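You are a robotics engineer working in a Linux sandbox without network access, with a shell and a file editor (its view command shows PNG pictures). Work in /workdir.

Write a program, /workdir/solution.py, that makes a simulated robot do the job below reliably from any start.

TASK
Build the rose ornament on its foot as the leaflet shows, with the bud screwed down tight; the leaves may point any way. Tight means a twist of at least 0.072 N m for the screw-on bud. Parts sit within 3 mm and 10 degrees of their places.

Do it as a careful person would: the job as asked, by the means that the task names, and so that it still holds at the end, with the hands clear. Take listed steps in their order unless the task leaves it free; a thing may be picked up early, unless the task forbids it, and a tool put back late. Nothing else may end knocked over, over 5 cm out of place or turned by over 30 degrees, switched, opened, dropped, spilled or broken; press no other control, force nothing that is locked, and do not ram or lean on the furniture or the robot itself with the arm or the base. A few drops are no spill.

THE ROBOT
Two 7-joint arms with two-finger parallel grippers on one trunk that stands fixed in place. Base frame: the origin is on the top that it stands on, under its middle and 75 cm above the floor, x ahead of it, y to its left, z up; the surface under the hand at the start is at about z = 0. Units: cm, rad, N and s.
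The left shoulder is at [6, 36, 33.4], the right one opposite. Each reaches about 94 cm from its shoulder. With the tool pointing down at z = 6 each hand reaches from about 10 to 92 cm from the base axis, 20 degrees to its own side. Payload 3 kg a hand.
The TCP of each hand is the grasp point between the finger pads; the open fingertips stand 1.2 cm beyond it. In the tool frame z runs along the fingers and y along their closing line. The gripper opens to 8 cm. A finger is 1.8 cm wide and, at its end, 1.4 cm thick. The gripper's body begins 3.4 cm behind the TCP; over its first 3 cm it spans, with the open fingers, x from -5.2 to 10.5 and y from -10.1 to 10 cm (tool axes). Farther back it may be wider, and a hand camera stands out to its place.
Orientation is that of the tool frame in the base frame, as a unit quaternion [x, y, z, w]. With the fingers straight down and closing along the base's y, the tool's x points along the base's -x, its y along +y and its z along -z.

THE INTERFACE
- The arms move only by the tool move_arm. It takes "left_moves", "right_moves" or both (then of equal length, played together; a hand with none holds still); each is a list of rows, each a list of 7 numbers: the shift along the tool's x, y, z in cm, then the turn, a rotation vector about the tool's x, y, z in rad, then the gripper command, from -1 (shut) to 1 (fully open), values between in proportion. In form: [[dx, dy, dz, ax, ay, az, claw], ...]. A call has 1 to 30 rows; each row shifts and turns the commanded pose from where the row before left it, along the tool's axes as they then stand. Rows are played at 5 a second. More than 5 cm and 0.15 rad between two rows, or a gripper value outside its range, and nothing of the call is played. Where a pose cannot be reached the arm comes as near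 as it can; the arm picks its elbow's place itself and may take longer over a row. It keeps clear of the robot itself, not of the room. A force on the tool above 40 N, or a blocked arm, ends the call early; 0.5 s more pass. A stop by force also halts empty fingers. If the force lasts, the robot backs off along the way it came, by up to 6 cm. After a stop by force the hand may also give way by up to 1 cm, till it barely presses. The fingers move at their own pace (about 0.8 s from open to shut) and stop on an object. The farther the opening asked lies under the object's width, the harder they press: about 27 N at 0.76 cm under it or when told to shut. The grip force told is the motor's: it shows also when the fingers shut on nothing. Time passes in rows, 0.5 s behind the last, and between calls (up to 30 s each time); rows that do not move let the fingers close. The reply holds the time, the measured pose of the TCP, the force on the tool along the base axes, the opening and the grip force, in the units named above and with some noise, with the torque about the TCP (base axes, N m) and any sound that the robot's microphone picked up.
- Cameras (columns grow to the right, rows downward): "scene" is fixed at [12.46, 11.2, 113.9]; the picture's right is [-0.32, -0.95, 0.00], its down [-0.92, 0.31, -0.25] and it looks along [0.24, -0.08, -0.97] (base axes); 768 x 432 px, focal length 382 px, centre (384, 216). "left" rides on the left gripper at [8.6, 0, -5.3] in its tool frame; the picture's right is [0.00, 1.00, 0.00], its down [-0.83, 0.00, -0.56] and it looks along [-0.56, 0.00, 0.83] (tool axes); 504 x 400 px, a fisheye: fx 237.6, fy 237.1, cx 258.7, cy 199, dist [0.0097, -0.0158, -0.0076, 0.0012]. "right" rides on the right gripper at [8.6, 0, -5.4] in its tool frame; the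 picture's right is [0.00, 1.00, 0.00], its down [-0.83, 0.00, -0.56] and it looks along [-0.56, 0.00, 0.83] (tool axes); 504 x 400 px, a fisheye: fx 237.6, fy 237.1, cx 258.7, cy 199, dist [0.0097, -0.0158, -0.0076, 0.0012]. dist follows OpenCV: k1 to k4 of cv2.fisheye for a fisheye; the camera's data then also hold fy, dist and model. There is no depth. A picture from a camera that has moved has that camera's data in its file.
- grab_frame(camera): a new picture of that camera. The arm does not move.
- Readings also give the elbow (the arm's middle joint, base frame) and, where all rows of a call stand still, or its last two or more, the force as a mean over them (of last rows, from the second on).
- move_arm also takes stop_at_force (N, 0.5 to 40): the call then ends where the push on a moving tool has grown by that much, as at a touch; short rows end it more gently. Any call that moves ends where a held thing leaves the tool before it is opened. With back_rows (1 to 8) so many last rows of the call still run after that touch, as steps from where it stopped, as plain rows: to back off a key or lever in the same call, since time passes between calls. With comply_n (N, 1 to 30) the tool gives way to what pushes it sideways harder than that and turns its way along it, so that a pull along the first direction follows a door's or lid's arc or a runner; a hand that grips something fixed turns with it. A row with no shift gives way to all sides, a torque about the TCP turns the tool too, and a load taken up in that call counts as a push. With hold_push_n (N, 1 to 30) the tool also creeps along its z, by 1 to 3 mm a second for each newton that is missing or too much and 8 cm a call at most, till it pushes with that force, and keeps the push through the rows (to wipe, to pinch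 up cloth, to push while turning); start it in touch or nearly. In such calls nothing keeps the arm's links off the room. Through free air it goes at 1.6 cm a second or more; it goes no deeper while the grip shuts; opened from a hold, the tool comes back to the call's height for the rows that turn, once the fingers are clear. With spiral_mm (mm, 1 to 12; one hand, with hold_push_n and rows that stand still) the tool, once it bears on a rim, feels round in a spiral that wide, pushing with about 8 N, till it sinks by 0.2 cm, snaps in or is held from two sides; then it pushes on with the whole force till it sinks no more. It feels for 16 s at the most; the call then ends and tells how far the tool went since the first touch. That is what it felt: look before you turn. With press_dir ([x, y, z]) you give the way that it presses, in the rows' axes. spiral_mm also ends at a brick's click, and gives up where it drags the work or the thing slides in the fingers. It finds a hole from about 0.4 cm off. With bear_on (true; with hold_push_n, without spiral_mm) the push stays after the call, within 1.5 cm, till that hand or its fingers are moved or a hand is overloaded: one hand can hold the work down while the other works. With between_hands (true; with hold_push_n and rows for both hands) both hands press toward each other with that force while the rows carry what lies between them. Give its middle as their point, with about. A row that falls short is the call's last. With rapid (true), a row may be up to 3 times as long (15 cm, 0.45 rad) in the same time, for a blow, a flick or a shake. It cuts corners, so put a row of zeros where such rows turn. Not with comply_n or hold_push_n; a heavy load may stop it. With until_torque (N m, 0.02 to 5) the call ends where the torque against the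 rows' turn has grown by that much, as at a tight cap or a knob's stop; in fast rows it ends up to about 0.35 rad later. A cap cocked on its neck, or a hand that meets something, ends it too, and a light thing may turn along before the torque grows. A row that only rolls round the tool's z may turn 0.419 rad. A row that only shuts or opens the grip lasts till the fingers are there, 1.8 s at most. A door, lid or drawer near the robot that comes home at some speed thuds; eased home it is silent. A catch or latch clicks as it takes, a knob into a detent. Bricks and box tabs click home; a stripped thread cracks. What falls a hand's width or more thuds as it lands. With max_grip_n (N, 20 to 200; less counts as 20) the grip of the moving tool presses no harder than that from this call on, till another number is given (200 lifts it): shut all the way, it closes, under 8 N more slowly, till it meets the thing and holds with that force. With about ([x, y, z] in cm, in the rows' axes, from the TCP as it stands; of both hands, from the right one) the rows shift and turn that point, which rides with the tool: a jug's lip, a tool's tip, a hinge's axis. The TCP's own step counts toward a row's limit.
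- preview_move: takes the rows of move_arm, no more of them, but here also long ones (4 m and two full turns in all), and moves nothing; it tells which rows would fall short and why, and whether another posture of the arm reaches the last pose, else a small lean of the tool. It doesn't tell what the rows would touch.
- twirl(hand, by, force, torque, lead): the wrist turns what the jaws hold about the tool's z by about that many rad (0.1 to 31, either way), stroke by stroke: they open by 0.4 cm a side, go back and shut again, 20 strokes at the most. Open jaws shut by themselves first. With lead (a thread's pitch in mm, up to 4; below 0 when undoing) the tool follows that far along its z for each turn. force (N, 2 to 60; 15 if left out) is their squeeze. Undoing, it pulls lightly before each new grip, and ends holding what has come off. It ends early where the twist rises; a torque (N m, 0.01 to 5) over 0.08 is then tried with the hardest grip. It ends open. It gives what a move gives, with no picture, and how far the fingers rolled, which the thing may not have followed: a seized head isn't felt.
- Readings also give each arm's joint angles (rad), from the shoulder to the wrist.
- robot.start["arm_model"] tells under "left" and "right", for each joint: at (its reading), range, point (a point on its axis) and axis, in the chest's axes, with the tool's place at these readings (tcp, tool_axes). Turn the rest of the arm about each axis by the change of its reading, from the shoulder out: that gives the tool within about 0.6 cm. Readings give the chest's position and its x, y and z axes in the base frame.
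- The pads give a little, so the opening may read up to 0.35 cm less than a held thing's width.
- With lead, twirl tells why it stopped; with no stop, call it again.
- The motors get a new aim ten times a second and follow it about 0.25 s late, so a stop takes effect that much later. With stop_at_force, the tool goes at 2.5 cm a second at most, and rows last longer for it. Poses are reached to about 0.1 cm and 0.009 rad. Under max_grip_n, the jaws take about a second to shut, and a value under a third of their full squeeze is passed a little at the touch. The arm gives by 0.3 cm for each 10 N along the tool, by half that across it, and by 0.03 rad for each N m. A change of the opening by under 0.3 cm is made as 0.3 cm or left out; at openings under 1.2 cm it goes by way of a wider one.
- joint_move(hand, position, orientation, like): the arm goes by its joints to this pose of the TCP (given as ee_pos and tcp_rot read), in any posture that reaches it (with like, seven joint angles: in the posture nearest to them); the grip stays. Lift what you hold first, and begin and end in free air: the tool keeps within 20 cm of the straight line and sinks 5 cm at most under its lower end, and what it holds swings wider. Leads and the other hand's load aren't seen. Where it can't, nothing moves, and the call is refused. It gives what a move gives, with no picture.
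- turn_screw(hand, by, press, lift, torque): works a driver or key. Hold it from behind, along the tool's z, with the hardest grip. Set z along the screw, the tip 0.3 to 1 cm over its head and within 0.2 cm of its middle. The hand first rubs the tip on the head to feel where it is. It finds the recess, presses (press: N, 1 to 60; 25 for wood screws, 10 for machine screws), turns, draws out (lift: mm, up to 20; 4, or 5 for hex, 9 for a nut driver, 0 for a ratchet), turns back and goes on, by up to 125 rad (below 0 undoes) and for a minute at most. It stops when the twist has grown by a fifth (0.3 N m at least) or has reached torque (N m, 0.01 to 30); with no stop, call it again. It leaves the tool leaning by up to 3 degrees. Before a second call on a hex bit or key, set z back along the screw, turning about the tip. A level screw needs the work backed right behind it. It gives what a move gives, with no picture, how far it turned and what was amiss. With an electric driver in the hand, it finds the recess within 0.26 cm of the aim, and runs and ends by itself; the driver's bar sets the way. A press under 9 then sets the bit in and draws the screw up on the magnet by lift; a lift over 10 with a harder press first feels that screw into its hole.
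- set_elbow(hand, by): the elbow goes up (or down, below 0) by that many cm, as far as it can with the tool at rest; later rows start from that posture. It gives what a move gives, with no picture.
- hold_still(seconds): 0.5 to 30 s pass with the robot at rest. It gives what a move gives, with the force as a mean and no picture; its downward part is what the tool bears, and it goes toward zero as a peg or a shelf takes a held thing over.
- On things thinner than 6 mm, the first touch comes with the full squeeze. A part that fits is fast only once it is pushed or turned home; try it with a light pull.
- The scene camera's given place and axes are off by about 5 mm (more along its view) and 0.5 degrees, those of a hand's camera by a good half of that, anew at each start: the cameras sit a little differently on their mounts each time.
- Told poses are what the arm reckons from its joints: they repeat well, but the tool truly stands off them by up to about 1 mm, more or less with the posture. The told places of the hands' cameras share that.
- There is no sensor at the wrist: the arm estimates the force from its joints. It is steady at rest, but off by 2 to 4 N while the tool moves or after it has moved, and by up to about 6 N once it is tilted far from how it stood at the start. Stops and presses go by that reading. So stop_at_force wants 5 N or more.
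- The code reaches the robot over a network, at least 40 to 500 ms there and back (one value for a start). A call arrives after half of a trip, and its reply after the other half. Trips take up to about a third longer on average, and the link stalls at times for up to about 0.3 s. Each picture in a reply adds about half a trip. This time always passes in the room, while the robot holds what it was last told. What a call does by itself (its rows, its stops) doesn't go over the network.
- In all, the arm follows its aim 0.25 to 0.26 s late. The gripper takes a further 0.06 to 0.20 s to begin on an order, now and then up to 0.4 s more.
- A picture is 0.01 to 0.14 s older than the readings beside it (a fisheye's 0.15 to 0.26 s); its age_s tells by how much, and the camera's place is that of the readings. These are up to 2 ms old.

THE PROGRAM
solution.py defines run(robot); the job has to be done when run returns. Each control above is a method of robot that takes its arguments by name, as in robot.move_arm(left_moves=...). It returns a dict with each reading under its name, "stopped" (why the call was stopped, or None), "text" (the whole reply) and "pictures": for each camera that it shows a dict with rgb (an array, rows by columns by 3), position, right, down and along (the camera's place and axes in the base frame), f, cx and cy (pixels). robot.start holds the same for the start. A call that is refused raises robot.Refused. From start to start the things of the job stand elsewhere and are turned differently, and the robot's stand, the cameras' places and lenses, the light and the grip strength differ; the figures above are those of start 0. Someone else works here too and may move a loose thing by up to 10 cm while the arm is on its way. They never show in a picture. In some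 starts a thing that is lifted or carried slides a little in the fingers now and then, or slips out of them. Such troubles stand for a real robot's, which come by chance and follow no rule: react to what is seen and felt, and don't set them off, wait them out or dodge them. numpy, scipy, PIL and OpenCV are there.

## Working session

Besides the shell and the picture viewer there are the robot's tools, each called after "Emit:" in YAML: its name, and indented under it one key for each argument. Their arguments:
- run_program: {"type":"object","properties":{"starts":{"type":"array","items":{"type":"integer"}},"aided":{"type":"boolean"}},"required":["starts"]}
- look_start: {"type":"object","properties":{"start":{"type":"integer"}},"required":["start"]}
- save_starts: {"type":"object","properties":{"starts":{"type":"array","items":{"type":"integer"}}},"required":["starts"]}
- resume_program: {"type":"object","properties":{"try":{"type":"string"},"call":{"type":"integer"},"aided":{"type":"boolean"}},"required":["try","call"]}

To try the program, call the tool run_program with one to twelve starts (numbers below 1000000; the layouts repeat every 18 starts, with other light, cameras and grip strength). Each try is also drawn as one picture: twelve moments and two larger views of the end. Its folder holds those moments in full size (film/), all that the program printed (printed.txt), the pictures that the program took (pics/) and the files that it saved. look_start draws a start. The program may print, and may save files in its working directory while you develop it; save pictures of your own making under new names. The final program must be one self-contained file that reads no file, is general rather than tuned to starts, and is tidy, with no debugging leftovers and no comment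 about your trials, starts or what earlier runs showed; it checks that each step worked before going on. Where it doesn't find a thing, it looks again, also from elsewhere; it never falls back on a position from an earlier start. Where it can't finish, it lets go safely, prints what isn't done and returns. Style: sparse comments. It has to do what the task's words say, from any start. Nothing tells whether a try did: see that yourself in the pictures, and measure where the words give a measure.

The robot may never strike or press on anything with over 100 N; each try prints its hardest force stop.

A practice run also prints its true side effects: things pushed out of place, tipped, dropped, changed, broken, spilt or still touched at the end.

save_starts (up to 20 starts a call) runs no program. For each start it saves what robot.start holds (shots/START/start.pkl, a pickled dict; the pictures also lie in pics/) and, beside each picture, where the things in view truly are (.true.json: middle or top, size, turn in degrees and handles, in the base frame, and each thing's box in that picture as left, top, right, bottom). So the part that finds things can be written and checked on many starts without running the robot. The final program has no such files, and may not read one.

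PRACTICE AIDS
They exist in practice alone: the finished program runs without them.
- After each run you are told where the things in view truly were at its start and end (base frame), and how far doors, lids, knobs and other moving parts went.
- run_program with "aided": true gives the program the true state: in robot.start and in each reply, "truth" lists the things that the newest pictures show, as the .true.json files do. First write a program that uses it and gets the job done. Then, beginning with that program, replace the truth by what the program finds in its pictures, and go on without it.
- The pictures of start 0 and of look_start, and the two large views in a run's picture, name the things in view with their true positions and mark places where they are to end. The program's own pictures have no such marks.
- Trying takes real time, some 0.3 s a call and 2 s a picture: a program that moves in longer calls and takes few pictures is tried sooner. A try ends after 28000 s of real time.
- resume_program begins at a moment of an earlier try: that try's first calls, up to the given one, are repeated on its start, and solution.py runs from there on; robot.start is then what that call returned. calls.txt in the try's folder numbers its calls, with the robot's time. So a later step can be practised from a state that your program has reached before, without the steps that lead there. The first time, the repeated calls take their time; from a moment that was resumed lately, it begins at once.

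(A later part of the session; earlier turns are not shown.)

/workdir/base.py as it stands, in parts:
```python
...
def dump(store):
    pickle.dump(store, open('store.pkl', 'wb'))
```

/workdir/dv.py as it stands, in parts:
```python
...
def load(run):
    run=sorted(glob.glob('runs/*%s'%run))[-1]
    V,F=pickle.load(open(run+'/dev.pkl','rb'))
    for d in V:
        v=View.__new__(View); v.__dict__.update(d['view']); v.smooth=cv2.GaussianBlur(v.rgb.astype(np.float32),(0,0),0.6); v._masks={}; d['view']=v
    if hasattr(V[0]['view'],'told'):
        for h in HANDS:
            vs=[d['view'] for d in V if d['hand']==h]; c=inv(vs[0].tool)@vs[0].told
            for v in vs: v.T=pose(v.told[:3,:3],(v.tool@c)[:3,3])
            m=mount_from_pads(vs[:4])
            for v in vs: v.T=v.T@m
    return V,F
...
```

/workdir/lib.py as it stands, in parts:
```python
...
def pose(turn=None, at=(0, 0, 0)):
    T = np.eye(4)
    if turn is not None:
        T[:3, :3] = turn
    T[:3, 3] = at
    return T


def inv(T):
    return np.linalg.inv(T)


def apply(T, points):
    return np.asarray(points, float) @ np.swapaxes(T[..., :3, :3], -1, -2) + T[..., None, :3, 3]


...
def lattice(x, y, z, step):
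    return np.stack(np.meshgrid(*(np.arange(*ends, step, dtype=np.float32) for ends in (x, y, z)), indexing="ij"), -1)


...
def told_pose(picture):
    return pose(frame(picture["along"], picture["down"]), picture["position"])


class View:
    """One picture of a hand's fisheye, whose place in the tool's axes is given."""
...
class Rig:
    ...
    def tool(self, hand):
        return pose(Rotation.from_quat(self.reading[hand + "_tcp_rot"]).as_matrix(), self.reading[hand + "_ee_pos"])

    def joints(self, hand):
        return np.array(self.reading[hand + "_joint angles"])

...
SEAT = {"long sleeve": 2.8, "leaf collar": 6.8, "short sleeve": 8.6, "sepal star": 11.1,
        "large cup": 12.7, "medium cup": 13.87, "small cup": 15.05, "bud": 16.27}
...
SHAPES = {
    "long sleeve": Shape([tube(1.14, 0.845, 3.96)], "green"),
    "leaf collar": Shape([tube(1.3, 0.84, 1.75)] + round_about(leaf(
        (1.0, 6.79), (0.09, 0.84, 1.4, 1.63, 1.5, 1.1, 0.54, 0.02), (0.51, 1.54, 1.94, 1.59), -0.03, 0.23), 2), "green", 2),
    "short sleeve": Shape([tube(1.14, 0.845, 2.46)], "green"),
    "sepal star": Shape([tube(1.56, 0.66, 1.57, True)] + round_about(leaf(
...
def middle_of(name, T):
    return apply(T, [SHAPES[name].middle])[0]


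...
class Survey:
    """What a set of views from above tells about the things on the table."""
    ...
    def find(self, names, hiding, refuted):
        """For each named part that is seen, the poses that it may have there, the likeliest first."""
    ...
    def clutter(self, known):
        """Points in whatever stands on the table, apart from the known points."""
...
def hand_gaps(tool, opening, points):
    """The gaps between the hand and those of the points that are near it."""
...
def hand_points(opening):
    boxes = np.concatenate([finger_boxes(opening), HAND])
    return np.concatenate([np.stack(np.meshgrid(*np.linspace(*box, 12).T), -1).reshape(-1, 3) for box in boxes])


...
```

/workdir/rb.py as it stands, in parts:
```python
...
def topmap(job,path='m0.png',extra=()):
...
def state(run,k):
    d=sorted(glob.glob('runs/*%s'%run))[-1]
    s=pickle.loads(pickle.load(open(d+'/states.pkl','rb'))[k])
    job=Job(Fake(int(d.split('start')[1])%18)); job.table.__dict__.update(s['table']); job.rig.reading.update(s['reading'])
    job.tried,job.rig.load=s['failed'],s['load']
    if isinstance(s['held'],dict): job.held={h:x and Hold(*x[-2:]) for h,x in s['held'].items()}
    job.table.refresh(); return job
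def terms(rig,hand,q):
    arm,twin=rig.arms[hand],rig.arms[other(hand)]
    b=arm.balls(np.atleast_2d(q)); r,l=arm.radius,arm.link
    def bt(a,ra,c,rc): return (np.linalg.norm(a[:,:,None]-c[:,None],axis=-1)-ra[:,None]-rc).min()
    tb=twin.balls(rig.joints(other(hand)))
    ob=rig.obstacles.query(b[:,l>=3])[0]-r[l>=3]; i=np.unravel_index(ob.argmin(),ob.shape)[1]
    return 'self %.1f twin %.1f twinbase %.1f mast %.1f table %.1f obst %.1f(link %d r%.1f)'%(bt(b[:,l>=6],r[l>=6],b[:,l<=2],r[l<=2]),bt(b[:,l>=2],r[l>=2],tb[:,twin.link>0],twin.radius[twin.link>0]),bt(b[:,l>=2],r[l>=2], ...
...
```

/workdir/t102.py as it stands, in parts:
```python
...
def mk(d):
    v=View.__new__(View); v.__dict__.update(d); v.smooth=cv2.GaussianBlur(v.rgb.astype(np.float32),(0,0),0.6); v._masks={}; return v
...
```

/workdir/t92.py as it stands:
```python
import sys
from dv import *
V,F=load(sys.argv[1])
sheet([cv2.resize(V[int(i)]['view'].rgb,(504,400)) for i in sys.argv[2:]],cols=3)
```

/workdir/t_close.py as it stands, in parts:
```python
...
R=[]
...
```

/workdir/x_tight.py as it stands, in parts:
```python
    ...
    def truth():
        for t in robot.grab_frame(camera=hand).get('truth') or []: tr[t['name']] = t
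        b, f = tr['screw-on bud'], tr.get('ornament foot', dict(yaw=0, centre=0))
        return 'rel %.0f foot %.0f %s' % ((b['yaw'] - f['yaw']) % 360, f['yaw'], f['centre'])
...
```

```bash
cd /workdir; sed -n 6,15p runs/054_start220/log.txt | cut -c1-200; sed -n 128,134p runs/054_start220/log.txt | cut -c1-200;  sed -n 156,172p runs/054_start220/log.txt | cut -c1-200; python3 t92.py 054_start220 58 59 64 65 66 67; cat rb.py
```

```text
   fit#3 fit_ornament<measure_foot foot v[8, 9, 10] 0.89 moved 0.01/0.0 err [ 0.06 -0.07 -0.  ] tilt 0/0 dyaw -1
   fit#4 best_rest<inspect bud v[11, 12] 0.79 moved 0.38/3.6 err [-0.04  0.01 -0.06] tilt 88/89
   fit#5 best_rest<inspect bud v[11, 12] 0.80 moved 1.37/10.1 err [-0.04  0.02 -0.05] tilt 87/89
shift ['bud']  t=0 call 55 cpu 30
plan_shift ['bud']  t=0 call 55 cpu 30
  -> right (3.2, 90) rest [ 41.96 -40.85   1.62] axis [ 0.01 -1.   -0.  ]
take bud: right kind (3.2, 90) sweep 0.0/0.00 lift [0.   0.   8.71] q [ 0.67 -0.18  0.    2.84 -0.08  0.51 -0.84]
   fit#6 confirm<grip bud v[13] 0.77 moved 0.02/1.0 err [ 0.04  0.04 -0.05] tilt 87/89
  call 67 move_arm play<jaws<grip<take [ 34.11 -14.33   2.45] F[-0.8, 0.6, 0.9] M[-0.08, -0.14, -0.1] w3.1  []
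add ['long sleeve']  t=156 call 80 cpu 45
   fit#76 fit_ornament<find_foot foot v[60, 64, 61, 65] 0.51 moved 0.11/0.0 err [-0.03 -0.13  0.  ] tilt 0/0 dyaw 11
   fit#77 fit_ornament<find_foot foot v[60, 64, 61, 65] 0.44 moved 0.10/0.0 err [ 0.01 -0.12 -0.  ] tilt 0/0 dyaw 23
   fit#78 fit_ornament<find_foot foot v[60, 64, 61, 65] 0.41 moved 0.07/0.0 err [ 0.   -0.09 -0.  ] tilt 0/0 dyaw 35
   fit#79 fit_ornament<find_foot foot v[60, 64, 61, 65] 0.41 moved 0.09/0.0 err [-0.01 -0.11 -0.  ] tilt 0/0 dyaw -25
   fit#80 fit_ornament<find_foot foot v[60, 64, 61, 65] 0.51 moved 0.11/0.0 err [-0.02 -0.13  0.  ] tilt 0/0 dyaw -13
   fit#81 fit_ornament<find_foot foot v[60, 64, 61, 65] 0.70 moved 0.17/0.0 err [-0.05 -0.16  0.  ] tilt 0/0 dyaw -1
   fit#82 fit_ornament<find_foot foot v[60, 64, 61, 65] 0.51 moved 0.13/0.0 err [-0.07 -0.13  0.  ] tilt 0/0 dyaw 11
   fit#104 fit_ornament<measure_foot foot v[68, 69, 70] 0.46 moved 0.01/2.3 err [ 0.09 -0.02  0.  ] tilt 0/0 dyaw -23
   fit#105 fit_ornament<measure_foot foot v[68, 69, 70] 0.69 moved 0.01/9.6 err [ 0.08 -0.02  0.  ] tilt 0/0 dyaw -3
add ['bud']  t=0 call 397 cpu 112
   fit#106 best_rest<inspect bud v[71, 72] 0.96 moved 0.31/0.9 err [ 0.01 -0.03  0.01] tilt 90/89
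shift ['bud']  t=0 call 405 cpu 115
plan_shift ['bud']  t=0 call 405 cpu 115
  -> right (3.2, 90) rest [ 46.29 -26.16   1.62] axis [-0.73  0.69  0.  ]
take bud: right kind (3.2, 90) sweep 0.0/0.00 lift [0.   0.   9.39] q [-0.23 -0.17  0.    2.85  0.    0.46 -1.83]
   fit#107 confirm<grip bud v[73] 0.72 moved 0.01/0.9 err [-0.05 -0.04  0.01] tilt 90/89
  call 417 move_arm play<jaws<grip<take [ 40.96 -44.12   1.47] F[2.5, -0.8, 0.1] M[0.12, 0.22, -0.18] w3.04  []
add ['bud']  t=804 call 431 cpu 148
   fit#108 best_rest<inspect bud v[76, 77] 0.84 moved 0.66/2.3 err [-0.08  0.08  0.06] tilt 88/89
take bud: left kind (4.5, 70) sweep 0.0/0.00 lift [0.   0.   9.42] q [ 1.1   0.55 -0.07  1.91 -0.15  0.38  0.42]
   fit#109 confirm<grip bud v[78] 0.80 moved 0.07/0.1 err [-0.12  0.04  0.06] tilt 88/89
  call 450 move_arm play<jaws<grip<take [ 42.34 -23.59   1.72] F[-0.9, -0.7, -0.1] M[-0.02, -0.03, 0.13] w3.06  []
   fit#110 fit_ornament<foot_shift foot v[80] 0.64 moved 0.18/0.0 err [-0.1  -0.01  0.  ] tilt 0/0 dyaw -1
stand ['left']  t=851 call 460 cpu 151
from dv import *
from t_plan import Fake
def rebuild(run, layout, k):
    """State of the job after survey number k of that run (parts built as the fits tell)."""
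    V,F=load(run)
    job=Job(Fake(layout)); t=job.table
    idx=[i for i,d in enumerate(V) if d['who'].startswith('survey')]
    groups=np.split(idx,np.flatnonzero(np.diff(idx)>1)+1)
    g=groups[k]; g=g[-8:]
    last=g[-1]
    foot=None
    for who,name,T,ids,sc in F:
        if ids and max(ids)<=last+3 and min(ids)>=0:
            if name=='foot' and 'measure' in who: foot=T
    t.foot=pose(rot(yaw_of(foot)*Z),foot[:3,3]*[1,1,0])
    best={}
    for who,name,T,ids,sc in F:
        if ids and max(ids)<=last and who.startswith('on_stem') and sc>best.get(name,0.6):
            best[name]=sc; t.built[name]=at_height(inv(t.foot)@T,SEAT[name])
    s=Survey([V[i]['view'] for i in g])
    t.loose=s.find([n for n in SEAT if n not in t.built],t.ornament(),[])
    c=s.clutter(t.points()[::3]); bases=np.array([a.shoulder[:2] for a in job.rig.arms.values()])
    t.clutter=c[np.linalg.norm(c[:,None,:2]-bases,axis=-1).min(1)>11]; t.uneven=s.uneven()
    for h in HANDS: job.rig.reading[h+'_joint angles']=list(job.rig.rest(h,0))
    t.refresh()
    return job,V,F,len(groups)
def topmap(job,path='m0.png',extra=()):
    t=job.table; im=np.full((90*6,160*6,3),255,np.uint8)
    def px(p): return (int((80-p[1])*6),int((84-p[0])*6))
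    for p in t.uneven: cv2.circle(im,px(p),2,(220,220,160),-1)
    for p in t.clutter[np.argsort(t.clutter[:,2])]: cv2.circle(im,px(p),3,(int(200-p[2]*6),)*3,-1)
    for p in t.points(): cv2.circle(im,px(p),1,(255,0,0),-1)
    for p in extra: cv2.circle(im,px(p),6,(0,0,255),2)
    Image.fromarray(im).save(path)

def state(run,k):
    d=sorted(glob.glob('runs/*%s'%run))[-1]
    s=pickle.loads(pickle.load(open(d+'/states.pkl','rb'))[k])
    job=Job(Fake(int(d.split('start')[1])%18)); job.table.__dict__.update(s['table']); job.rig.reading.update(s['reading'])
    job.tried,job.rig.load=s['failed'],s['load']
    if isinstance(s['held'],dict): job.held={h:x and Hold(*x[-2:]) for h,x in s['held'].items()}
    job.table.refresh(); return job
def terms(rig,hand,q):
    arm,twin=rig.arms[hand],rig.arms[other(hand)]
    b=arm.balls(np.atleast_2d(q)); r,l=arm.radius,arm.link
    def bt(a,ra,c,rc): return (np.linalg.norm(a[:,:,None]-c[:,None],axis=-1)-ra[:,None]-rc).min()
    tb=twin.balls(rig.joints(other(hand)))
    ob=rig.obstacles.query(b[:,l>=3])[0]-r[l>=3]; i=np.unravel_index(ob.argmin(),ob.shape)[1]
    return 'self %.1f twin %.1f twinbase %.1f mast %.1f table %.1f obst %.1f(link %d r%.1f)'%(bt(b[:,l>=6],r[l>=6],b[:,l<=2],r[l<=2]),bt(b[:,l>=2],r[l>=2],tb[:,twin.link>0],twin.radius[twin.link>0]),bt(b[:,l>=2],r[l>=2],tb[:,twin.link==0],twin.radius[twin.link==0]),bt(b[:,l>=2],r[l>=2],MAST[None],np.full(len(MAST),5.)),(b[:,l>=3,2]-r[l>=3]).min(),ob.min(),l[l>=3][i],r[l>=3][i])
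def why(job,name,T):
    rig,table=job.rig,job.table
    lowest=apply(T,SHAPES[name].points)[:,2].min(); floor=BOARD if lowest>0.5 else 0
    parts,clutter=table.points(without=name)[::2],table.clutter
    C=Counter(); tools=[]; kinds=[]
    for U,g in itertools.product(same_poses(name,T),GRASPS[name]):
        tool=U@g.tool
        if tool[2,2]>-0.5: C['flat']+=1; continue
        back=max(0,floor+0.3-hand_bottom(tool,g.opening))/-tool[2,2]
        if back>(0.75 if g.width>1 else 0.3): C['floor']+=1; continue
        tool=backed(tool,back); near=backed(tool,NEAR)
        way=np.array([tool,backed(tool,NEAR/2),near]+[shifted(P,z*Z) for P in (tool,near) for z in (3,7,12)])
        if hand_gap(way,g.opening,parts).min()<=0.2: C['parts']+=1; continue
        if hand_gap(way[:3],g.opening,clutter).min()+0.5<=0.2: C['clutter']+=1; continue
        tools.append(tool); kinds.append(g.kind)
    print(name,T[:3,3],T[:3,2],dict(C),len(tools),'left')
    if not tools: return
    tools=np.array(tools)
    for h in HANDS:
        near=backed(tools,NEAR); hover=at_height(near,15*np.ones(len(tools)))
        q,f=rig.arms[h].postures(hover)
        passed,good=rig.follow(h,q,[(hover+near)/2,near,tools,at_height(tools,hover[:,2,3])])
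        c1=rig.clearance(h,q,alone=True); c2=rig.clearance(h,passed[:,2],True,True)
        print(' ',h,'ik',f.sum(),'follow',(f&good).sum(),'hover ok',(f&good&(c1>0.5)).sum(),'low ok',(f&good&(c2>0.3)).sum())
        sc=np.where(f&good,np.minimum(c1,c2),-99)
        for i in np.argsort(-sc)[:2]:
            if sc[i]>-99: print('    ',kinds[i],'%.1f %.1f'%(c1[i],c2[i]),terms(rig,h,q[i]))
```

View /workdir/m0.png

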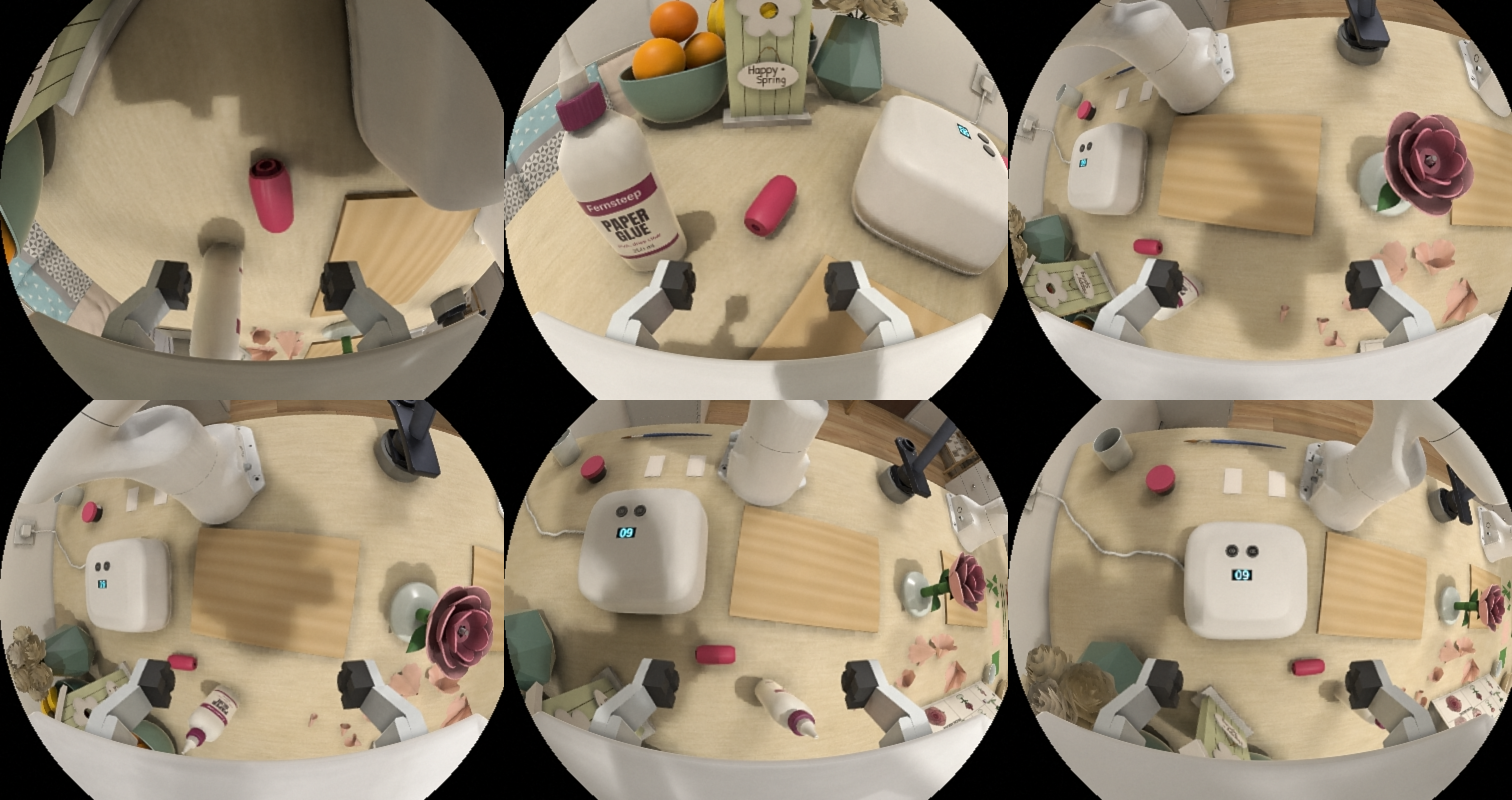

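```bash
cd /workdir; export OMP_NUM_THREADS=1; sed -n '/^def hand_gaps/,/^def round_grasps/p' lib.py; sed -n '/^HAND/,/^def hand_gaps/p' lib.py | tail -12; sed -n '/    def uneven/,/^Grasp/p' lib.py; python3 - <<'E'
from rb import *
job=state('054_start220',1); t=job.table; tool=job.rig.tool('right'); print(tool)
g=hand_gaps(tool,4.93,t.clutter); g=np.asarray(g).reshape(-1) if np.asarray(g).size==len(t.clutter) else g
print(np.asarray(g).shape)
i=np.argsort(g)[:12]; print(np.c_[t.clutter[i],g[i],apply(inv(tool),t.clutter[i])])
print(terms(job.rig,'right',job.rig.joints('right')))
topmap(job,extra=apply(tool,hand_points(4.93))[::25])
E
```

```text
def hand_gaps(tool, opening, points):
    """The gaps between the hand and those of the points that are near it."""
    low, high = np.concatenate([finger_boxes(opening)[::2], HAND]).transpose(1, 0, 2)[..., None].astype(np.float32)
    local = ((points - tool[:3, 3]) @ tool[:3, :3]).astype(np.float32)
    local[:, 1] = np.abs(local[:, 1])
    local = local[((local > (-9, -1, -27)) & (local < (14, 13.5, 4))).all(1)].T
    outside = np.maximum(np.maximum(low - local, local - high) + ROUNDING[:, None, None], 0)
    return (np.sqrt((outside ** 2).sum(1)) - ROUNDING[:, None]).min(0)


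def hand_gap(tools, opening, points):
    """The least gap between the hand at each of the poses and the points."""
    return np.reshape([hand_gaps(tool, opening, points).min(initial=3) for tool in tools.reshape(-1, 4, 4)], tools.shape[:-2])


def crowding(tools, opening, solids, clutter):
    """What speaks against the hand passing the poses. Clutter is seen too large, so its rim may be entered."""
    room, inside = 3, 0
    for tool in tools:
        room = hand_gaps(tool, opening, solids).min(initial=room)
        if room < 0.2 or (inside := max(inside, np.maximum(0, 0.5 - hand_gaps(tool, opening, clutter)).sum())) > 25:
            return np.inf
    return max(0, 1.5 - room) ** 2 + 0.1 * (3 - room) ** 2 + math.sqrt(inside)


def hand_points(opening):
    boxes = np.concatenate([finger_boxes(opening), HAND])
    return np.concatenate([np.stack(np.meshgrid(*np.linspace(*box, 12).T), -1).reshape(-1, 3) for box in boxes])


def hand_bottom(tools, opening):
    boxes = np.concatenate([finger_boxes(opening), HAND])
    up = tools[..., None, 2, :3]
    return tools[..., 2, 3] + np.minimum(boxes[:, 0] * up, boxes[:, 1] * up).sum(-1).min(-1)


def round_grasps(ways, turns, opening, width):
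# The hand behind its fingers, as boxes in the tool's axes: palm, the box on its back, camera, bracket and wrist.
HAND = np.array([[[-2.1, -10.3, -7], [2.1, 10.3, -3.6]], [[-3.1, -10.2, -12], [3.1, 10.2, -6]],
                 [[-5.4, -2, -8.5], [-2, 2, -4.5]], [[7.2, -1.9, -8.4], [11.1, 1.9, -4.8]],
                 [[2, -1, -10], [8, 1, -6.3]], [[-6, -9, -16], [6, 9, -11]], [[-5, -5, -26], [5, 5, -13]]])
ROUNDING = np.array([0.1, 0.1, 0.1, 0.1, 1.1, 2, 0.2, 1, 0.5, 2, 4], np.float32)

# The tool's pose in the part's axes, the opening before, the reading when shut, how much speaks against it,
# and how the part's axes change as it is taken.
Grasp = namedtuple("Grasp", "kind tool opening width cost sweep", defaults=[np.eye(4)])


def hand_gaps(tool, opening, points):
    def uneven(self):
        """Places where the table's top is not plain: the edges of boards, and whatever lies there."""
        places = lattice((20, 68), (-58, 59), (0.4, 0.5), 1.0)[:, :, 0]
        flat = places.reshape(-1, 3)
        seen = np.ma.masked_array([sample(tints(view.rgb) - view.table_tint, view.project(flat)) for view in self.views])
        seen[~np.array([view.sees(flat, 0.5) for view in self.views])] = np.ma.masked
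        tint = np.ma.median(seen, 0).filled(9).reshape(places.shape[:2] + (2,))
        return places[(ndimage.morphological_gradient(tint, (3, 3, 1)).max(-1) > 0.06) | (tint[..., 0] > 8)]

    def clutter(self, known):
        """Points in whatever stands on the table, apart from the known points."""
        cells = lattice((-6, 84), (-78, 78), (1.5, 34), 1.0)
        free, hidden = np.zeros((2,) + cells.shape[:3], np.float32)
        for view in self.views:
            grey = np.log(view.smooth.sum(-1) + 60)
            plain = cv2.morphologyEx(grey, cv2.MORPH_GRADIENT, np.ones((3, 3))) < 0.15
            table = cv2.erode((plain & (view.mask("wood") > 0.5)).astype(np.float32), np.ones((5, 5)))
            depth = view.depth_of(known)
            shown = depth * cv2.dilate(view.mask("pink") + view.mask("green"), np.ones((7, 7))).round().clip(0, 1)
            maps = np.stack([table, depth == 0, shown], -1) * view.open_pixels()[..., None]
            table, uncovered, shown = np.moveaxis(sample(maps, view.project(cells)), -1, 0)
            free += table + (np.linalg.norm(cells - view.eye, axis=-1) < shown - 1)
            hidden += uncovered
        unexplained = (hidden > 1.5) | (cKDTree(known).query(cells, distance_upper_bound=4)[0] > 4)
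        filled = (free < 0.5) & unexplained
        return cells[ndimage.binary_dilation(np.logical_and.accumulate(filled, axis=2), iterations=2, mask=filled)]


DOWN = np.diag([-1.0, 1, -1])
# The hand behind its fingers, as boxes in the tool's axes: palm, the box on its back, camera, bracket and wrist.
HAND = np.array([[[-2.1, -10.3, -7], [2.1, 10.3, -3.6]], [[-3.1, -10.2, -12], [3.1, 10.2, -6]],
                 [[-5.4, -2, -8.5], [-2, 2, -4.5]], [[7.2, -1.9, -8.4], [11.1, 1.9, -4.8]],
                 [[2, -1, -10], [8, 1, -6.3]], [[-6, -9, -16], [6, 9, -11]], [[-5, -5, -26], [5, 5, -13]]])
ROUNDING = np.array([0.1, 0.1, 0.1, 0.1, 1.1, 2, 0.2, 1, 0.5, 2, 4], np.float32)

# The tool's pose in the part's axes, the opening before, the reading when shut, how much speaks against it,
# and how the part's axes change as it is taken.
Grasp = namedtuple("Grasp", "kind tool opening width cost sweep", defaults=[np.eye(4)])
[[  0.01  -1.    -0.02  41.08]
 [ -0.94  -0.02   0.34 -46.62]
 [ -0.34   0.01  -0.94   5.89]
 [  0.     0.     0.     1.  ]]
(1107,)
[[ -6.   -44.     2.5   -0.21  -1.92  46.99   4.8 ]
 [ -6.   -42.     2.5    0.46  -3.8   46.96   5.48]
 [ -6.   -44.     1.5    0.59  -1.58  46.98   5.74]
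 [ -6.   -53.     1.5    0.69   6.88  47.14   2.67]
 [ -6.   -61.     1.5    1.    14.4   47.28  -0.06]
 [ -6.   -54.     1.5    1.2    7.82  47.16   2.33]
 [ -6.   -42.     1.5    1.45  -3.46  46.95   6.42]
 [ -6.   -45.     5.5    1.53  -2.01  47.04   1.64]
 [ -6.   -62.     1.5    1.63  15.34  47.3   -0.4 ]
 [ -6.   -55.     1.5    1.96   8.76  47.17   1.98]
 [ -6.   -63.     2.5    2.02  15.93  47.32  -1.68]
 [ -6.   -38.    24.5    2.1  -15.07  47.1  -13.83]]
self 16.6 twin 53.0 twinbase 57.8 mast 29.0 table 4.6 obst -0.8(link 7 r4.0)
```

View /workdir/m0.png

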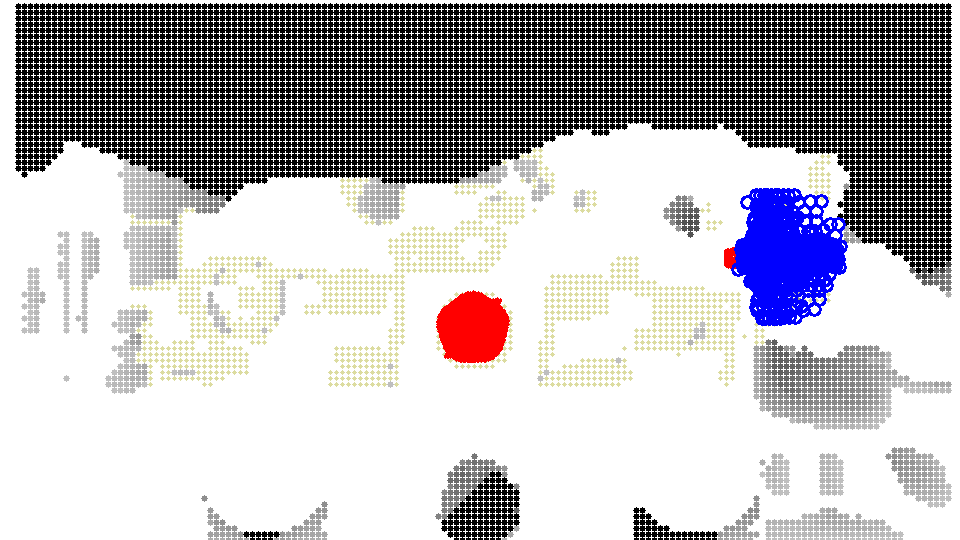

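```bash
cd /workdir; export OMP_NUM_THREADS=1; sed -n '/^def tints/,/^def sample/p;/    def mask/,/    def open_pixels/p' lib.py; grep -h -o '"name": "nail lamp"[^}]*}' shots/*/pics/*scene.true.json | head -1; python3 - <<'E'
import json,glob
f=sorted(glob.glob('/workdir/shots/*/pics/*scene*.true.json'))[0]
d=json.load(open(f)); d=d if isinstance(d,list) else d.get('things',d)
for t in d: print(t['name'],t['centre'],t.get('size'),t.get('yaw'))
E
```

```text
def tints(rgb):
    logs = np.log(cv2.GaussianBlur(rgb.astype(np.float32), (0, 0), 0.7) + 3)
    return np.stack([logs[..., 0] - logs[..., 1], logs[..., 2] - logs[..., 1]], -1)


def commonest(values):
    centre = np.median(values, 0)
    for reach in (0.15, 0.08, 0.05, 0.04, 0.04, 0.04):
        apart = np.linalg.norm(values - centre, axis=1)
        centre = values[apart <= max(reach, apart.min())].mean(0)
    return centre


def ramp(values, low, high):
    return np.clip((values - low) / (high - low), 0, 1).astype(np.float32)


def sample(image, pixels):
    def mask(self, colour):
        """How much each pixel has the named colour, judged against the table's own."""
        if not self._masks:
            red, blue = np.moveaxis(tints(self.rgb) - self.table_tint, -1, 0)
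            purple, pale = 0.8 * red + 0.6 * blue, 0.8 * blue - 0.6 * red
            lit = ramp(self.smooth.max(-1), 10, 22)
            plain = ramp(-np.abs(purple), -0.13, -0.08)
            pink = ramp(blue + 0.33 * red, 0.12, 0.21) * ramp(red, 0.06, 0.16) * lit
            self._masks = {"green": ramp(-purple, 0.13, 0.29) * lit,
                           "pink": pink,
                           "crimson": pink * ramp(purple, 0.3, 0.6),
                           "white": plain * ramp(pale, 0.05, 0.13) * ramp(self.smooth.max(-1), 50, 70),
                           "wood": plain * ramp(-pale, -0.07, -0.03) * lit}
        return self._masks[colour]

    def open_pixels(self):
"name": "nail lamp", "centre": [24.9, -56.4, 5.0], "size": [21.0, 19.7, 9.9], "yaw": -90.0, "tilt": 0, "foot_top_z": [0.0, 9.9], "box": [479, 102, 555, 157]}
ornament foot [21.7, -1.9, 8.7] [11.2, 11.2, 17.5] 71.0
long stem sleeve [20.0, 24.7, 2.9] [2.3, 2.2, 4.0] -90.0
leaf collar [35.8, -14.5, 1.9] [13.6, 3.2, 2.0] 8.0
short stem sleeve [31.1, -22.7, 2.2] [2.3, 2.2, 2.5] -177.0
sepal star [22.1, 13.6, 1.7] [7.6, 7.3, 1.6] -12.0
large petal cup [35.8, 38.7, 3.2] [11.6, 11.7, 4.6] -127.0
medium petal cup [35.7, -36.6, 3.1] [8.6, 8.7, 4.4] -112.0
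small petal cup [33.4, 17.1, 2.9] [5.8, 5.9, 4.1] -123.0
screw-on bud [21.5, -15.1, 2.5] [3.2, 3.2, 6.2] 1.0
glue nozzle [48.0, -34.5, 16.9] None None
glue bottle collar [48.0, -34.5, 15.0] [2.9, 2.8, 1.6] -128.0
bird house ornament [50.9, -60.7, 13.8] [15.3, 5.0, 27.6] -144.0
glue bottle [48.0, -34.5, 7.8] [6.1, 4.1, 15.5] -128.0
oval sign [50.0, -59.5, 9.1] [8.6, 0.3, 6.5] -144.0
orange [64.7, -52.6, 10.6] [8.3, 8.3, 8.3] -41.0
orange [67.4, -59.1, 16.4] [8.2, 8.2, 8.2] -90.0
```

```bash
cd /workdir; export OMP_NUM_THREADS=1; cat > t105.py <<'E'
# cache the survey views of many runs
import os
from dv import *
out=[]
for d in sorted(glob.glob('runs/04[189]_*')+glob.glob('runs/05[1234]_*')):
    if not os.path.exists(d+'/dev.pkl'): continue
    V,F=load(d.split('/')[1])
    idx=[i for i,x in enumerate(V) if x['who'].startswith('survey')]
    g=np.split(idx,np.flatnonzero(np.diff(idx)>1)+1)[0][:8]
    foot=[T for who,n,T,ids,sc in F if n=='foot' and 'measure' in who][0]
    views=[V[i]['view'] for i in g]
    s=Survey(views); orn=[(SHAPES['foot'],foot),(SHAPES['stem'],foot)]
    loose=s.find(list(SEAT),orn,[])
    known=np.concatenate([apply(T,sh.cloud) for sh,T in orn+[(SHAPES[n],w[0][1]) for n,w in loose.items()]])[::3]
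    out.append((d[5:],[{k:x for k,x in v.__dict__.items() if k not in('smooth','_masks')} for v in views],known))
pickle.dump(out,open('survey_cases.pkl','wb')); print(len(out))
E
time python3 t105.py
```

```text
Still running in the background as job /tmp/bash_jobs.1000/74965d8f2d6d (pid 18004).
```

```bash
cd /workdir; export OMP_NUM_THREADS=1; cat /tmp/bash_jobs.1000/74965d8f2d6d/stdout; cat > t106.py <<'E'
import sys
from dv import *
from t102 import mk
S=pickle.load(open('survey_cases.pkl','rb'))
lamp=lattice((17,33.1),(-64,-48.9),(7.5,8),1.0).reshape(-1,3)
lamp=lamp[((np.abs(lamp[:,0]-24.9)/9)**4+(np.abs(lamp[:,1]+56.4)/9)**4)<1]
edge=lamp[(lamp[:,0]>30)|(lamp[:,1]>-51)]
bottle=np.array([[48,-34.5,z] for z in np.arange(1.5,17,1.0)])
def cover(c,p): return (cKDTree(c).query(p)[0]<1.3).mean()
def spurious(c):
    m=(c[:,0]>16)&(c[:,0]<40)&(c[:,1]>-44)&(c[:,1]<44); return m.sum()
if __name__=='__main__':
  for run,vs,known in S:
    s=Survey.__new__(Survey); s.views=[mk(v) for v in vs]; c=s.clutter(known)
    print(run[-3:],'%.2f/%.2f/%.2f/%d'%(cover(c,lamp),cover(c,edge),cover(c,bottle),spurious(c)),end='  ',flush=True)
E
time python3 t106.py
```

```text
72
126 1.00/1.00/1.00/72  132 1.00/1.00/1.00/23  134 1.00/1.00/1.00/51  135 1.00/1.00/1.00/40  137 1.00/1.00/1.00/34  138 1.00/1.00/0.94/52  139 1.00/1.00/1.00/43  140 1.00/1.00/1.00/42  141 1.00/1.00/1.00/37  142 1.00/1.00/1.00/48  143 1.00/1.00/1.00/41  154 1.00/1.00/1.00/39  149 1.00/1.00/1.00/69  150 1.00/1.00/1.00/30  151 1.00/1.00/1.00/37  152 1.00/1.00/1.00/23  153 1.00/1.00/1.00/42  155 1.00/1.00/1.00/46  156 1.00/1.00/1.00/33  157 1.00/1.00/1.00/62  158 1.00/1.00/1.00/27  159 1.00/1.00/1.00/29  160 1.00/1.00/1.00/39  161 1.00/1.00/1.00/70  162 1.00/1.00/1.00/42  163 1.00/1.00/1.00/44  164 1.00/1.00/1.00/53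  165 1.00/1.00/1.00/27  166 1.00/1.00/1.00/59  167 1.00/1.00/1.00/58  168 1.00/1.00/1.00/14  169 1.00/1.00/1.00/64  170 1.00/1.00/1.00/46  171 1.00/1.00/1.00/23  172 1.00/1.00/1.00/17  173 1.00/1.00/1.00/33  174 1.00/1.00/1.00/52  175 1.00/1.00/1.00/33  176 1.00/1.00/1.00/49  177 1.00/1.00/1.00/33  178 1.00/1.00/1.00/53  179 1.00/1.00/1.00/48  180 1.00/1.00/1.00/59  183 1.00/1.00/1.00/38  174 1.00/1.00/1.00/47  176 1.00/1.00/1.00/45  177 1.00/1.00/1.00/21  178 1.00/1.00/1.00/47  179 1.00/1.00/1.00/52  180 1.00/1.00/1.00/59  184 1.00/1.00/1.00/52  185 1.00/1.00/1.00/27  199 1.00/1.00/1.00/37  200 1.00/1.00/1.00/42  201 1.00/1.00/1.00/35  202 1.00/1.00/1.00/49  203 1.00/1.00/1.00/34  204 1.00/1.00/1.00/26  205 1.00/1.00/1.00/53  206 1.00/1.00/1.00/61  208 1.00/1.00/1.00/35  211 1.00/1.00/1.00/20  213 1.00/1.00/1.00/23  215 1.00/1.00/1.00/42  201 1.00/1.00/1.00/29  203 1.00/1.00/1.00/29  217 1.00/1.00/1.00/31  220 1.00/1.00/1.00/60  226 1.00/1.00/1.00/41  229 1.00/1.00/1.00/57  231 1.00/1.00/1.00/31  233 1.00/1.00/1.00/29  real	1m42.125s
user	1m35.463s
sys	0m7.578s
```

```bash
cd /workdir; export OMP_NUM_THREADS=1; grep -n "^survey\|^recover" runs/054_start220/log.txt; cat > t107.py <<'E'
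from rb import *
from t106 import *
job=state('054_start220',1); c=job.table.clutter; print(cover(c,lamp),cover(c,edge),len(c))
run,vs,known=[s for s in S if s[0]=='054_start220'][0]
s=Survey.__new__(Survey); s.views=[mk(v) for v in vs]; c2=s.clutter(known); print(cover(c2,lamp),len(c2))
m=lambda c:c[(c[:,0]>10)&(c[:,0]<38)&(c[:,1]<-45)&(c[:,1]>-68)]
for k in (c,c2): print(m(k).min(0),m(k).max(0),len(m(k)))
V,F=load('054_start220'); print([ (i,d['who'][:12]) for i,d in enumerate(V) if d['who'].startswith('survey')])
E
python3 t107.py
```

```text
1:recover []  t=3 call 2 cpu 1
2:survey []  t=4 call 3 cpu 1
125:recover []  t=633 call 350 cpu 89
126:survey []  t=636 call 352 cpu 89
0.6119402985074627 0.3424657534246575 153240
1.0 174194
[ 13.  -67.    1.5] [ 35.  -46.   17.5] 2543
[ 13.  -67.    1.5] [ 35.  -46.   19.5] 4896
[(0, 'survey<locat'), (1, 'survey<locat'), (2, 'survey<locat'), (3, 'survey<locat'), (4, 'survey<locat'), (5, 'survey<locat'), (6, 'survey<locat'), (7, 'survey<locat'), (60, 'survey<locat'), (61, 'survey<locat'), (62, 'survey<locat'), (63, 'survey<locat'), (64, 'survey<locat'), (65, 'survey<locat'), (66, 'survey<locat'), (67, 'survey<locat')]
```

```bash
cd /workdir; sed -n '/^def told_pose/,/def _spread/p' lib.py; grep -n "robot.start" src_033/*.py src_042/*.py src_048/*.py src_051/*.py src/*.py | cut -c1-190; grep -n -A3 "def view" src_042/d_rig.py src_048/d_rig.py
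```

```text
def told_pose(picture):
    return pose(frame(picture["along"], picture["down"]), picture["position"])


class View:
    """One picture of a hand's fisheye, whose place in the tool's axes is given."""

    def __init__(self, picture, tool, opening, camera, table_tint):
        self.rgb = np.asarray(picture["rgb"])
        self.T = pose(told_pose(picture)[:3, :3], (tool @ camera)[:3, 3])
        self.tool, self.opening, self.table_tint = tool, opening, table_tint
        self.focal = np.array([picture["f"], picture["fy"]])
        self.middle = np.array([picture["cx"], picture["cy"]])
        self.dist = np.array(picture["dist"])
        self.size = np.array(self.rgb.shape[1::-1])
        self.smooth = cv2.GaussianBlur(self.rgb.astype(np.float32), (0, 0), 0.6)
        self._masks = {}

    @property
    def eye(self):
        return self.T[:3, 3]

    def _spread(self, theta):
src_033/d_rig.py:20:        self.reading = robot.start
src_033/d_rig.py:21:        self.arms = {hand: Arm(robot.start, hand) for hand in HANDS}
src_033/d_rig.py:25:        self.camera = {hand: inv(self.tool(hand)) @ told_pose(robot.start["pictures"][hand]) for hand in HANDS}
src_033/j_table.py:80:                own.append(rig.view(hand, rig.robot.start))
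src_042/d_rig.py:20:        self.reading = robot.start
src_042/d_rig.py:21:        self.arms = {hand: Arm(robot.start, hand) for hand in HANDS}
src_042/d_rig.py:25:        self.camera = {hand: inv(self.tool(hand)) @ told_pose(robot.start["pictures"][hand]) for hand in HANDS}
src_042/j_table.py:80:                own.append(rig.view(hand, rig.robot.start))
src_048/d_rig.py:20:        self.reading = robot.start
src_048/d_rig.py:21:        self.arms = {hand: Arm(robot.start, hand) for hand in HANDS}
src_048/d_rig.py:25:        self.camera = {hand: inv(self.tool(hand)) @ told_pose(robot.start["pictures"][hand]) for hand in HANDS}
src_048/j_table.py:80:                own.append(rig.view(hand, rig.robot.start))
src_051/d_rig.py:20:        self.reading = robot.start
src_051/d_rig.py:21:        self.arms = {hand: Arm(robot.start, hand) for hand in HANDS}
src_051/d_rig.py:25:        self.camera = {hand: inv(self.tool(hand)) @ told_pose(robot.start["pictures"][hand]) for hand in HANDS}
src_051/j_table.py:80:                own.append(rig.view(hand, rig.robot.start))
src/d_rig.py:20:        self.reading = robot.start
src/d_rig.py:21:        self.arms = {hand: Arm(robot.start, hand) for hand in HANDS}
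src/d_rig.py:25:        self.camera = {hand: inv(self.tool(hand)) @ told_pose(robot.start["pictures"][hand]) for hand in HANDS}
src/j_table.py:80:                own.append(rig.view(hand, rig.robot.start))
src_042/d_rig.py:38:    def view(self, hand, reply):
src_042/d_rig.py-39-        return View(reply["pictures"][hand], self.tool(hand), self.opening(hand), self.camera[hand], self.table_tint[hand])
src_042/d_rig.py-40-
src_042/d_rig.py-41-    def look(self, hand):
--
src_048/d_rig.py:38:    def view(self, hand, reply):
src_048/d_rig.py-39-        return View(reply["pictures"][hand], self.tool(hand), self.opening(hand), self.camera[hand], self.table_tint[hand])
src_048/d_rig.py-40-
src_048/d_rig.py-41-    def pause(self):
```

```bash
cd /workdir; ls runs/054_start220/ runs/054_start220/pics | head -20; cat runs/054_start220/pics/000_left.json; head -5 runs/054_start220/calls.txt | cut -c1-300; sed -n '/^class Survey/,/    def uneven/p' lib.py; sed -n '/^def mount_from_pads/,/^def stem_yaw/p' lib.py
```

```text
runs/054_start220/:
calls.txt
dev.pkl
film
film.png
log.txt
pics
printed.txt
solution.py
states.pkl

runs/054_start220/pics:
000_left.json
000_left.png
000_right.json
000_right.png
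000_scene.json
000_scene.png
009_left.json
009_left.png
{"position": [59.51, 12.97, 35.4], "right": [0.0038, 1.0, -0.0009], "down": [0.8269, -0.0026, 0.5623], "along": [0.5623, -0.0029, -0.827], "f": 237.6, "cx": 258.7, "cy": 199.0, "fy": 237.1, "dist": [0.0097, -0.0158, -0.0076, 0.0012], "model": "fisheye", "age_s": 0.219}1 1.6 s move_arm
2 2.8 s move_arm
3 3.9 s hold_still
4 6.0 s joint_move
5 6.8 s move_arm
class Survey:
    """What a set of views from above tells about the things on the table."""

    def __init__(self, views):
        self.views = views
        self.cells = lattice((-4, 74), (-70, 70), (0.2, 7.4), CELL)
        colours = ("green", "pink", "white", "wood")
        votes = np.zeros(self.cells.shape[:3] + (4,), np.float32)
        for view in views:
            masks = np.stack([view.mask(colour) for colour in colours], -1) * view.open_pixels()[..., None]
            votes += sample(masks, view.project(self.cells))
        doubt = votes.sum(-1) * 0.25 + votes[..., 3] * 1.5 + 0.25
        self.hull = {colour: votes[..., i] / (0.75 * votes[..., i] + doubt) for i, colour in enumerate(colours[:3])}

    def guesses(self, name):
        """Poses in which the part would fill cells of its colour and have none round it."""
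        shape = SHAPES[name]
        hull = np.pad(self.hull[KINDS.get(shape.colour, shape.colour)], ((22, 22), (22, 22), (0, 16)))
        near = np.argwhere(ndimage.maximum_filter(hull.max(2), 3) > 0.55)
        near = near[((near >= 22) & (near < np.array(hull.shape[:2]) - 22)).all(1)]
        if not len(near):
            return []
        strides = np.array([hull.shape[1] * hull.shape[2], hull.shape[2], 1])
        around = lattice((-8.4, 8.5), (-8.4, 8.5), (0, 0.1), CELL).reshape(-1, 3)
        found = []
        for odd, turns in lying_ways(name):
            scores, poses = [], []
            for turn in turns:
                T = pose(turn, -turn @ shape.middle)
                T[2, 3] += 0.6 * (name != "foot") - apply(T, shape.cloud)[:, 2].min()
                cloud = apply(T, shape.cloud)
                apart, nearest = cKDTree(cloud[:, :2]).query(around[:, :2])
                ring = (around + cloud[nearest] * Z)[(apart > 0.7) & (apart < 1.2)]
                means = []
                for points in (cloud, ring):
                    points = points[::1 + len(points) // 70]
                    offsets = np.round((points - 0.2 * Z) / CELL).astype(int) @ strides
                    means.append(hull.ravel()[(near @ strides[:2])[:, None] + offsets].mean(1))
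                scores.append(means[0] - means[1] - odd)
                poses.append(T)
            scores, places = np.array(scores), self.cells[near[:, 0] - 22, near[:, 1] - 22, 0] * [1, 1, 0]
            for _ in range(7):
                i, k = np.unravel_index(scores.argmax(), scores.shape)
                found.append((scores[i, k], odd, shifted(poses[i], places[k])))
                scores[:, np.linalg.norm(places - places[k], axis=1) < 3] = -1
        top = max(score for score, _, _ in found)
        return [guess for guess in found if guess[0] > max(0.3, top - 0.25)]

    def nearest_views(self, point, count=4):
        seeing = [view for view in self.views if view.sees(point[None], 0.5)[0]]
        return sorted(seeing, key=lambda view: np.linalg.norm(view.eye - point))[:count * (len(seeing) > 1)]

    def find(self, names, hiding, refuted):
        """For each named part that is seen, the poses that it may have there, the likeliest first."""
        ranked, places, ways = [], [], {}
        for i, name in enumerate(names):
            for _, odd, T in self.guesses(name):
                score, T = best_rest(name, T, self.nearest_views(middle_of(name, T)), (5, 3, 2, 2), hiding)
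                ranked.append((score - odd / 2 - 0.1 * doubts(refuted, name, T), i, middle_of(name, T), odd, T))
        merits = np.zeros((len(names), len(ranked)))
        for score, i, middle, odd, T in sorted(ranked, key=first, reverse=True):
            k = next((k for k, place in enumerate(places) if np.linalg.norm(place - middle) < 2.2), len(places))
            places += [middle] * (k == len(places))
            merits[i, k] = max(merits[i, k], score - 0.56)
            ways.setdefault((i, k), []).append((odd, T))
        return {names[i]: ways[i, k] for i, k in zip(*linear_sum_assignment(-merits)) if merits[i, k] > 0}

    def uneven(self):
def mount_from_pads(views):
    """Where a hand's camera sits on its mount, from where it sees the open fingers' dark pads."""
    view = views[0]
    grey = np.log(np.mean([each.smooth.sum(-1) for each in views], 0) + 30)
    face, back = view.opening / 2, view.opening / 2 + 0.9
    corners = np.array([[0.9, face, 0.95], [0.9, back, 0.95], [0.9, back, -0.5], [-0.92, back, -0.5], [-0.92, face, -0.5]])
    share = np.linspace(0.15, 0.85, 8)[:, None]
    marks = np.concatenate([a + share * (b - a) for a, b in zip(corners, corners[1:])])
    along = np.repeat(unit(np.diff(corners, axis=0)), 8, 0)
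    marks = apply(view.tool, np.concatenate([marks, marks * [1, -1, 1]]))
    along = np.concatenate([along, along * [-1, 1, -1]]) @ view.tool[:3, :3].T
    pixels = view.project(marks)
    normals = unit((view.project(marks + 0.01 * along) - pixels)[:, ::-1] * [1, -1])
    normals *= np.sign(((pixels - view.project(marks.reshape(2, -1, 3).mean(1)).repeat(32, 0)) * normals).sum())
    best = np.zeros(3)
    for step, reach in ((0.2, 3), (0.06, 1.5), (0.015, 0.8)):
        tries = best + step * lattice((-6, 7), (-6, 7), (-6, 7), 1).reshape(-1, 3)
        pixels = view.project(marks - tries[:, None] @ view.T[:3, :3].T)
        score = np.minimum(sample(grey, pixels + reach * normals) - sample(grey, pixels - reach * normals), 0.6).mean(1)
        best = np.average(tries, 0, np.exp((score - score.max()) / 0.01))
    return pose(None, best)


def stem_yaw(views, foot, low):
```

```bash
cd /workdir; export OMP_NUM_THREADS=1; cat > t108.py <<'E'
import sys,json
from dv import *
from t102 import mk
from t106 import lamp,edge,bottle,cover,spurious,S
house=np.array([[50.9,-60.7,z] for z in np.arange(1.5,27,1.0)])
def start_view(run,hand,like,buggy):
    p=json.load(open('runs/%s/pics/000_%s.json'%(run,hand))); p['rgb']=np.array(Image.open('runs/%s/pics/000_%s.png'%(run,hand)).convert('RGB'))
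    c=inv(like.tool)@like.T; R=told_pose(p)[:3,:3]@c[:3,:3].T
    tool=like.tool if buggy else pose(R,np.array(p['position'])-R@[8.6,0,-5.35])
    return View(p,tool,8.0,c,like.table_tint)
k=int(sys.argv[1])
for run,vs,known in S[-36:][k::2]:
    base=[mk(v) for v in vs]; V,F=pickle.load(open('runs/%s/dev.pkl'%run,'rb')); truth=V[7]['truth']; del V
    foot=[T for who,n,T,ids,sc in F if n=='foot' and 'measure' in who][0]; orn=[(SHAPES['foot'],foot),(SHAPES['stem'],foot)]
    out=[]
    for mode in ('none','bug','right'):
        views=base+([] if mode=='none' else [start_view(run,h,base[i],mode=='bug') for h,i in (('left',3),('right',7))])
        s=Survey(views); c=s.clutter(known); loose=s.find(list(SEAT),orn,[])
        wrong=[n[:7] for n in SEAT if n not in loose or (n in truth and np.linalg.norm(middle_of(n,loose[n][0][1])-truth[n]['centre'])>1.5)]
        far=((c[:,0]>40)&(c[:,0]<60)&(abs(c[:,1])<45)&(c[:,2]<2)).sum()
        out.append('%.2f/%.2f/%.2f/%.2f/%d/%d %s'%(cover(c,lamp),cover(c,edge),cover(c,bottle),cover(c,house),spurious(c),far,wrong or ''))
    print(run[-3:],' | '.join(out),flush=True)
E
python3 t108.py 0 > t108_0.txt 2>&1 & python3 t108.py 1 > t108_1.txt 2>&1; wait; cat t108_?.txt
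```

```text
Still running in the background as job /tmp/bash_jobs.1000/601eebc3a2ee (pid 18222).
```

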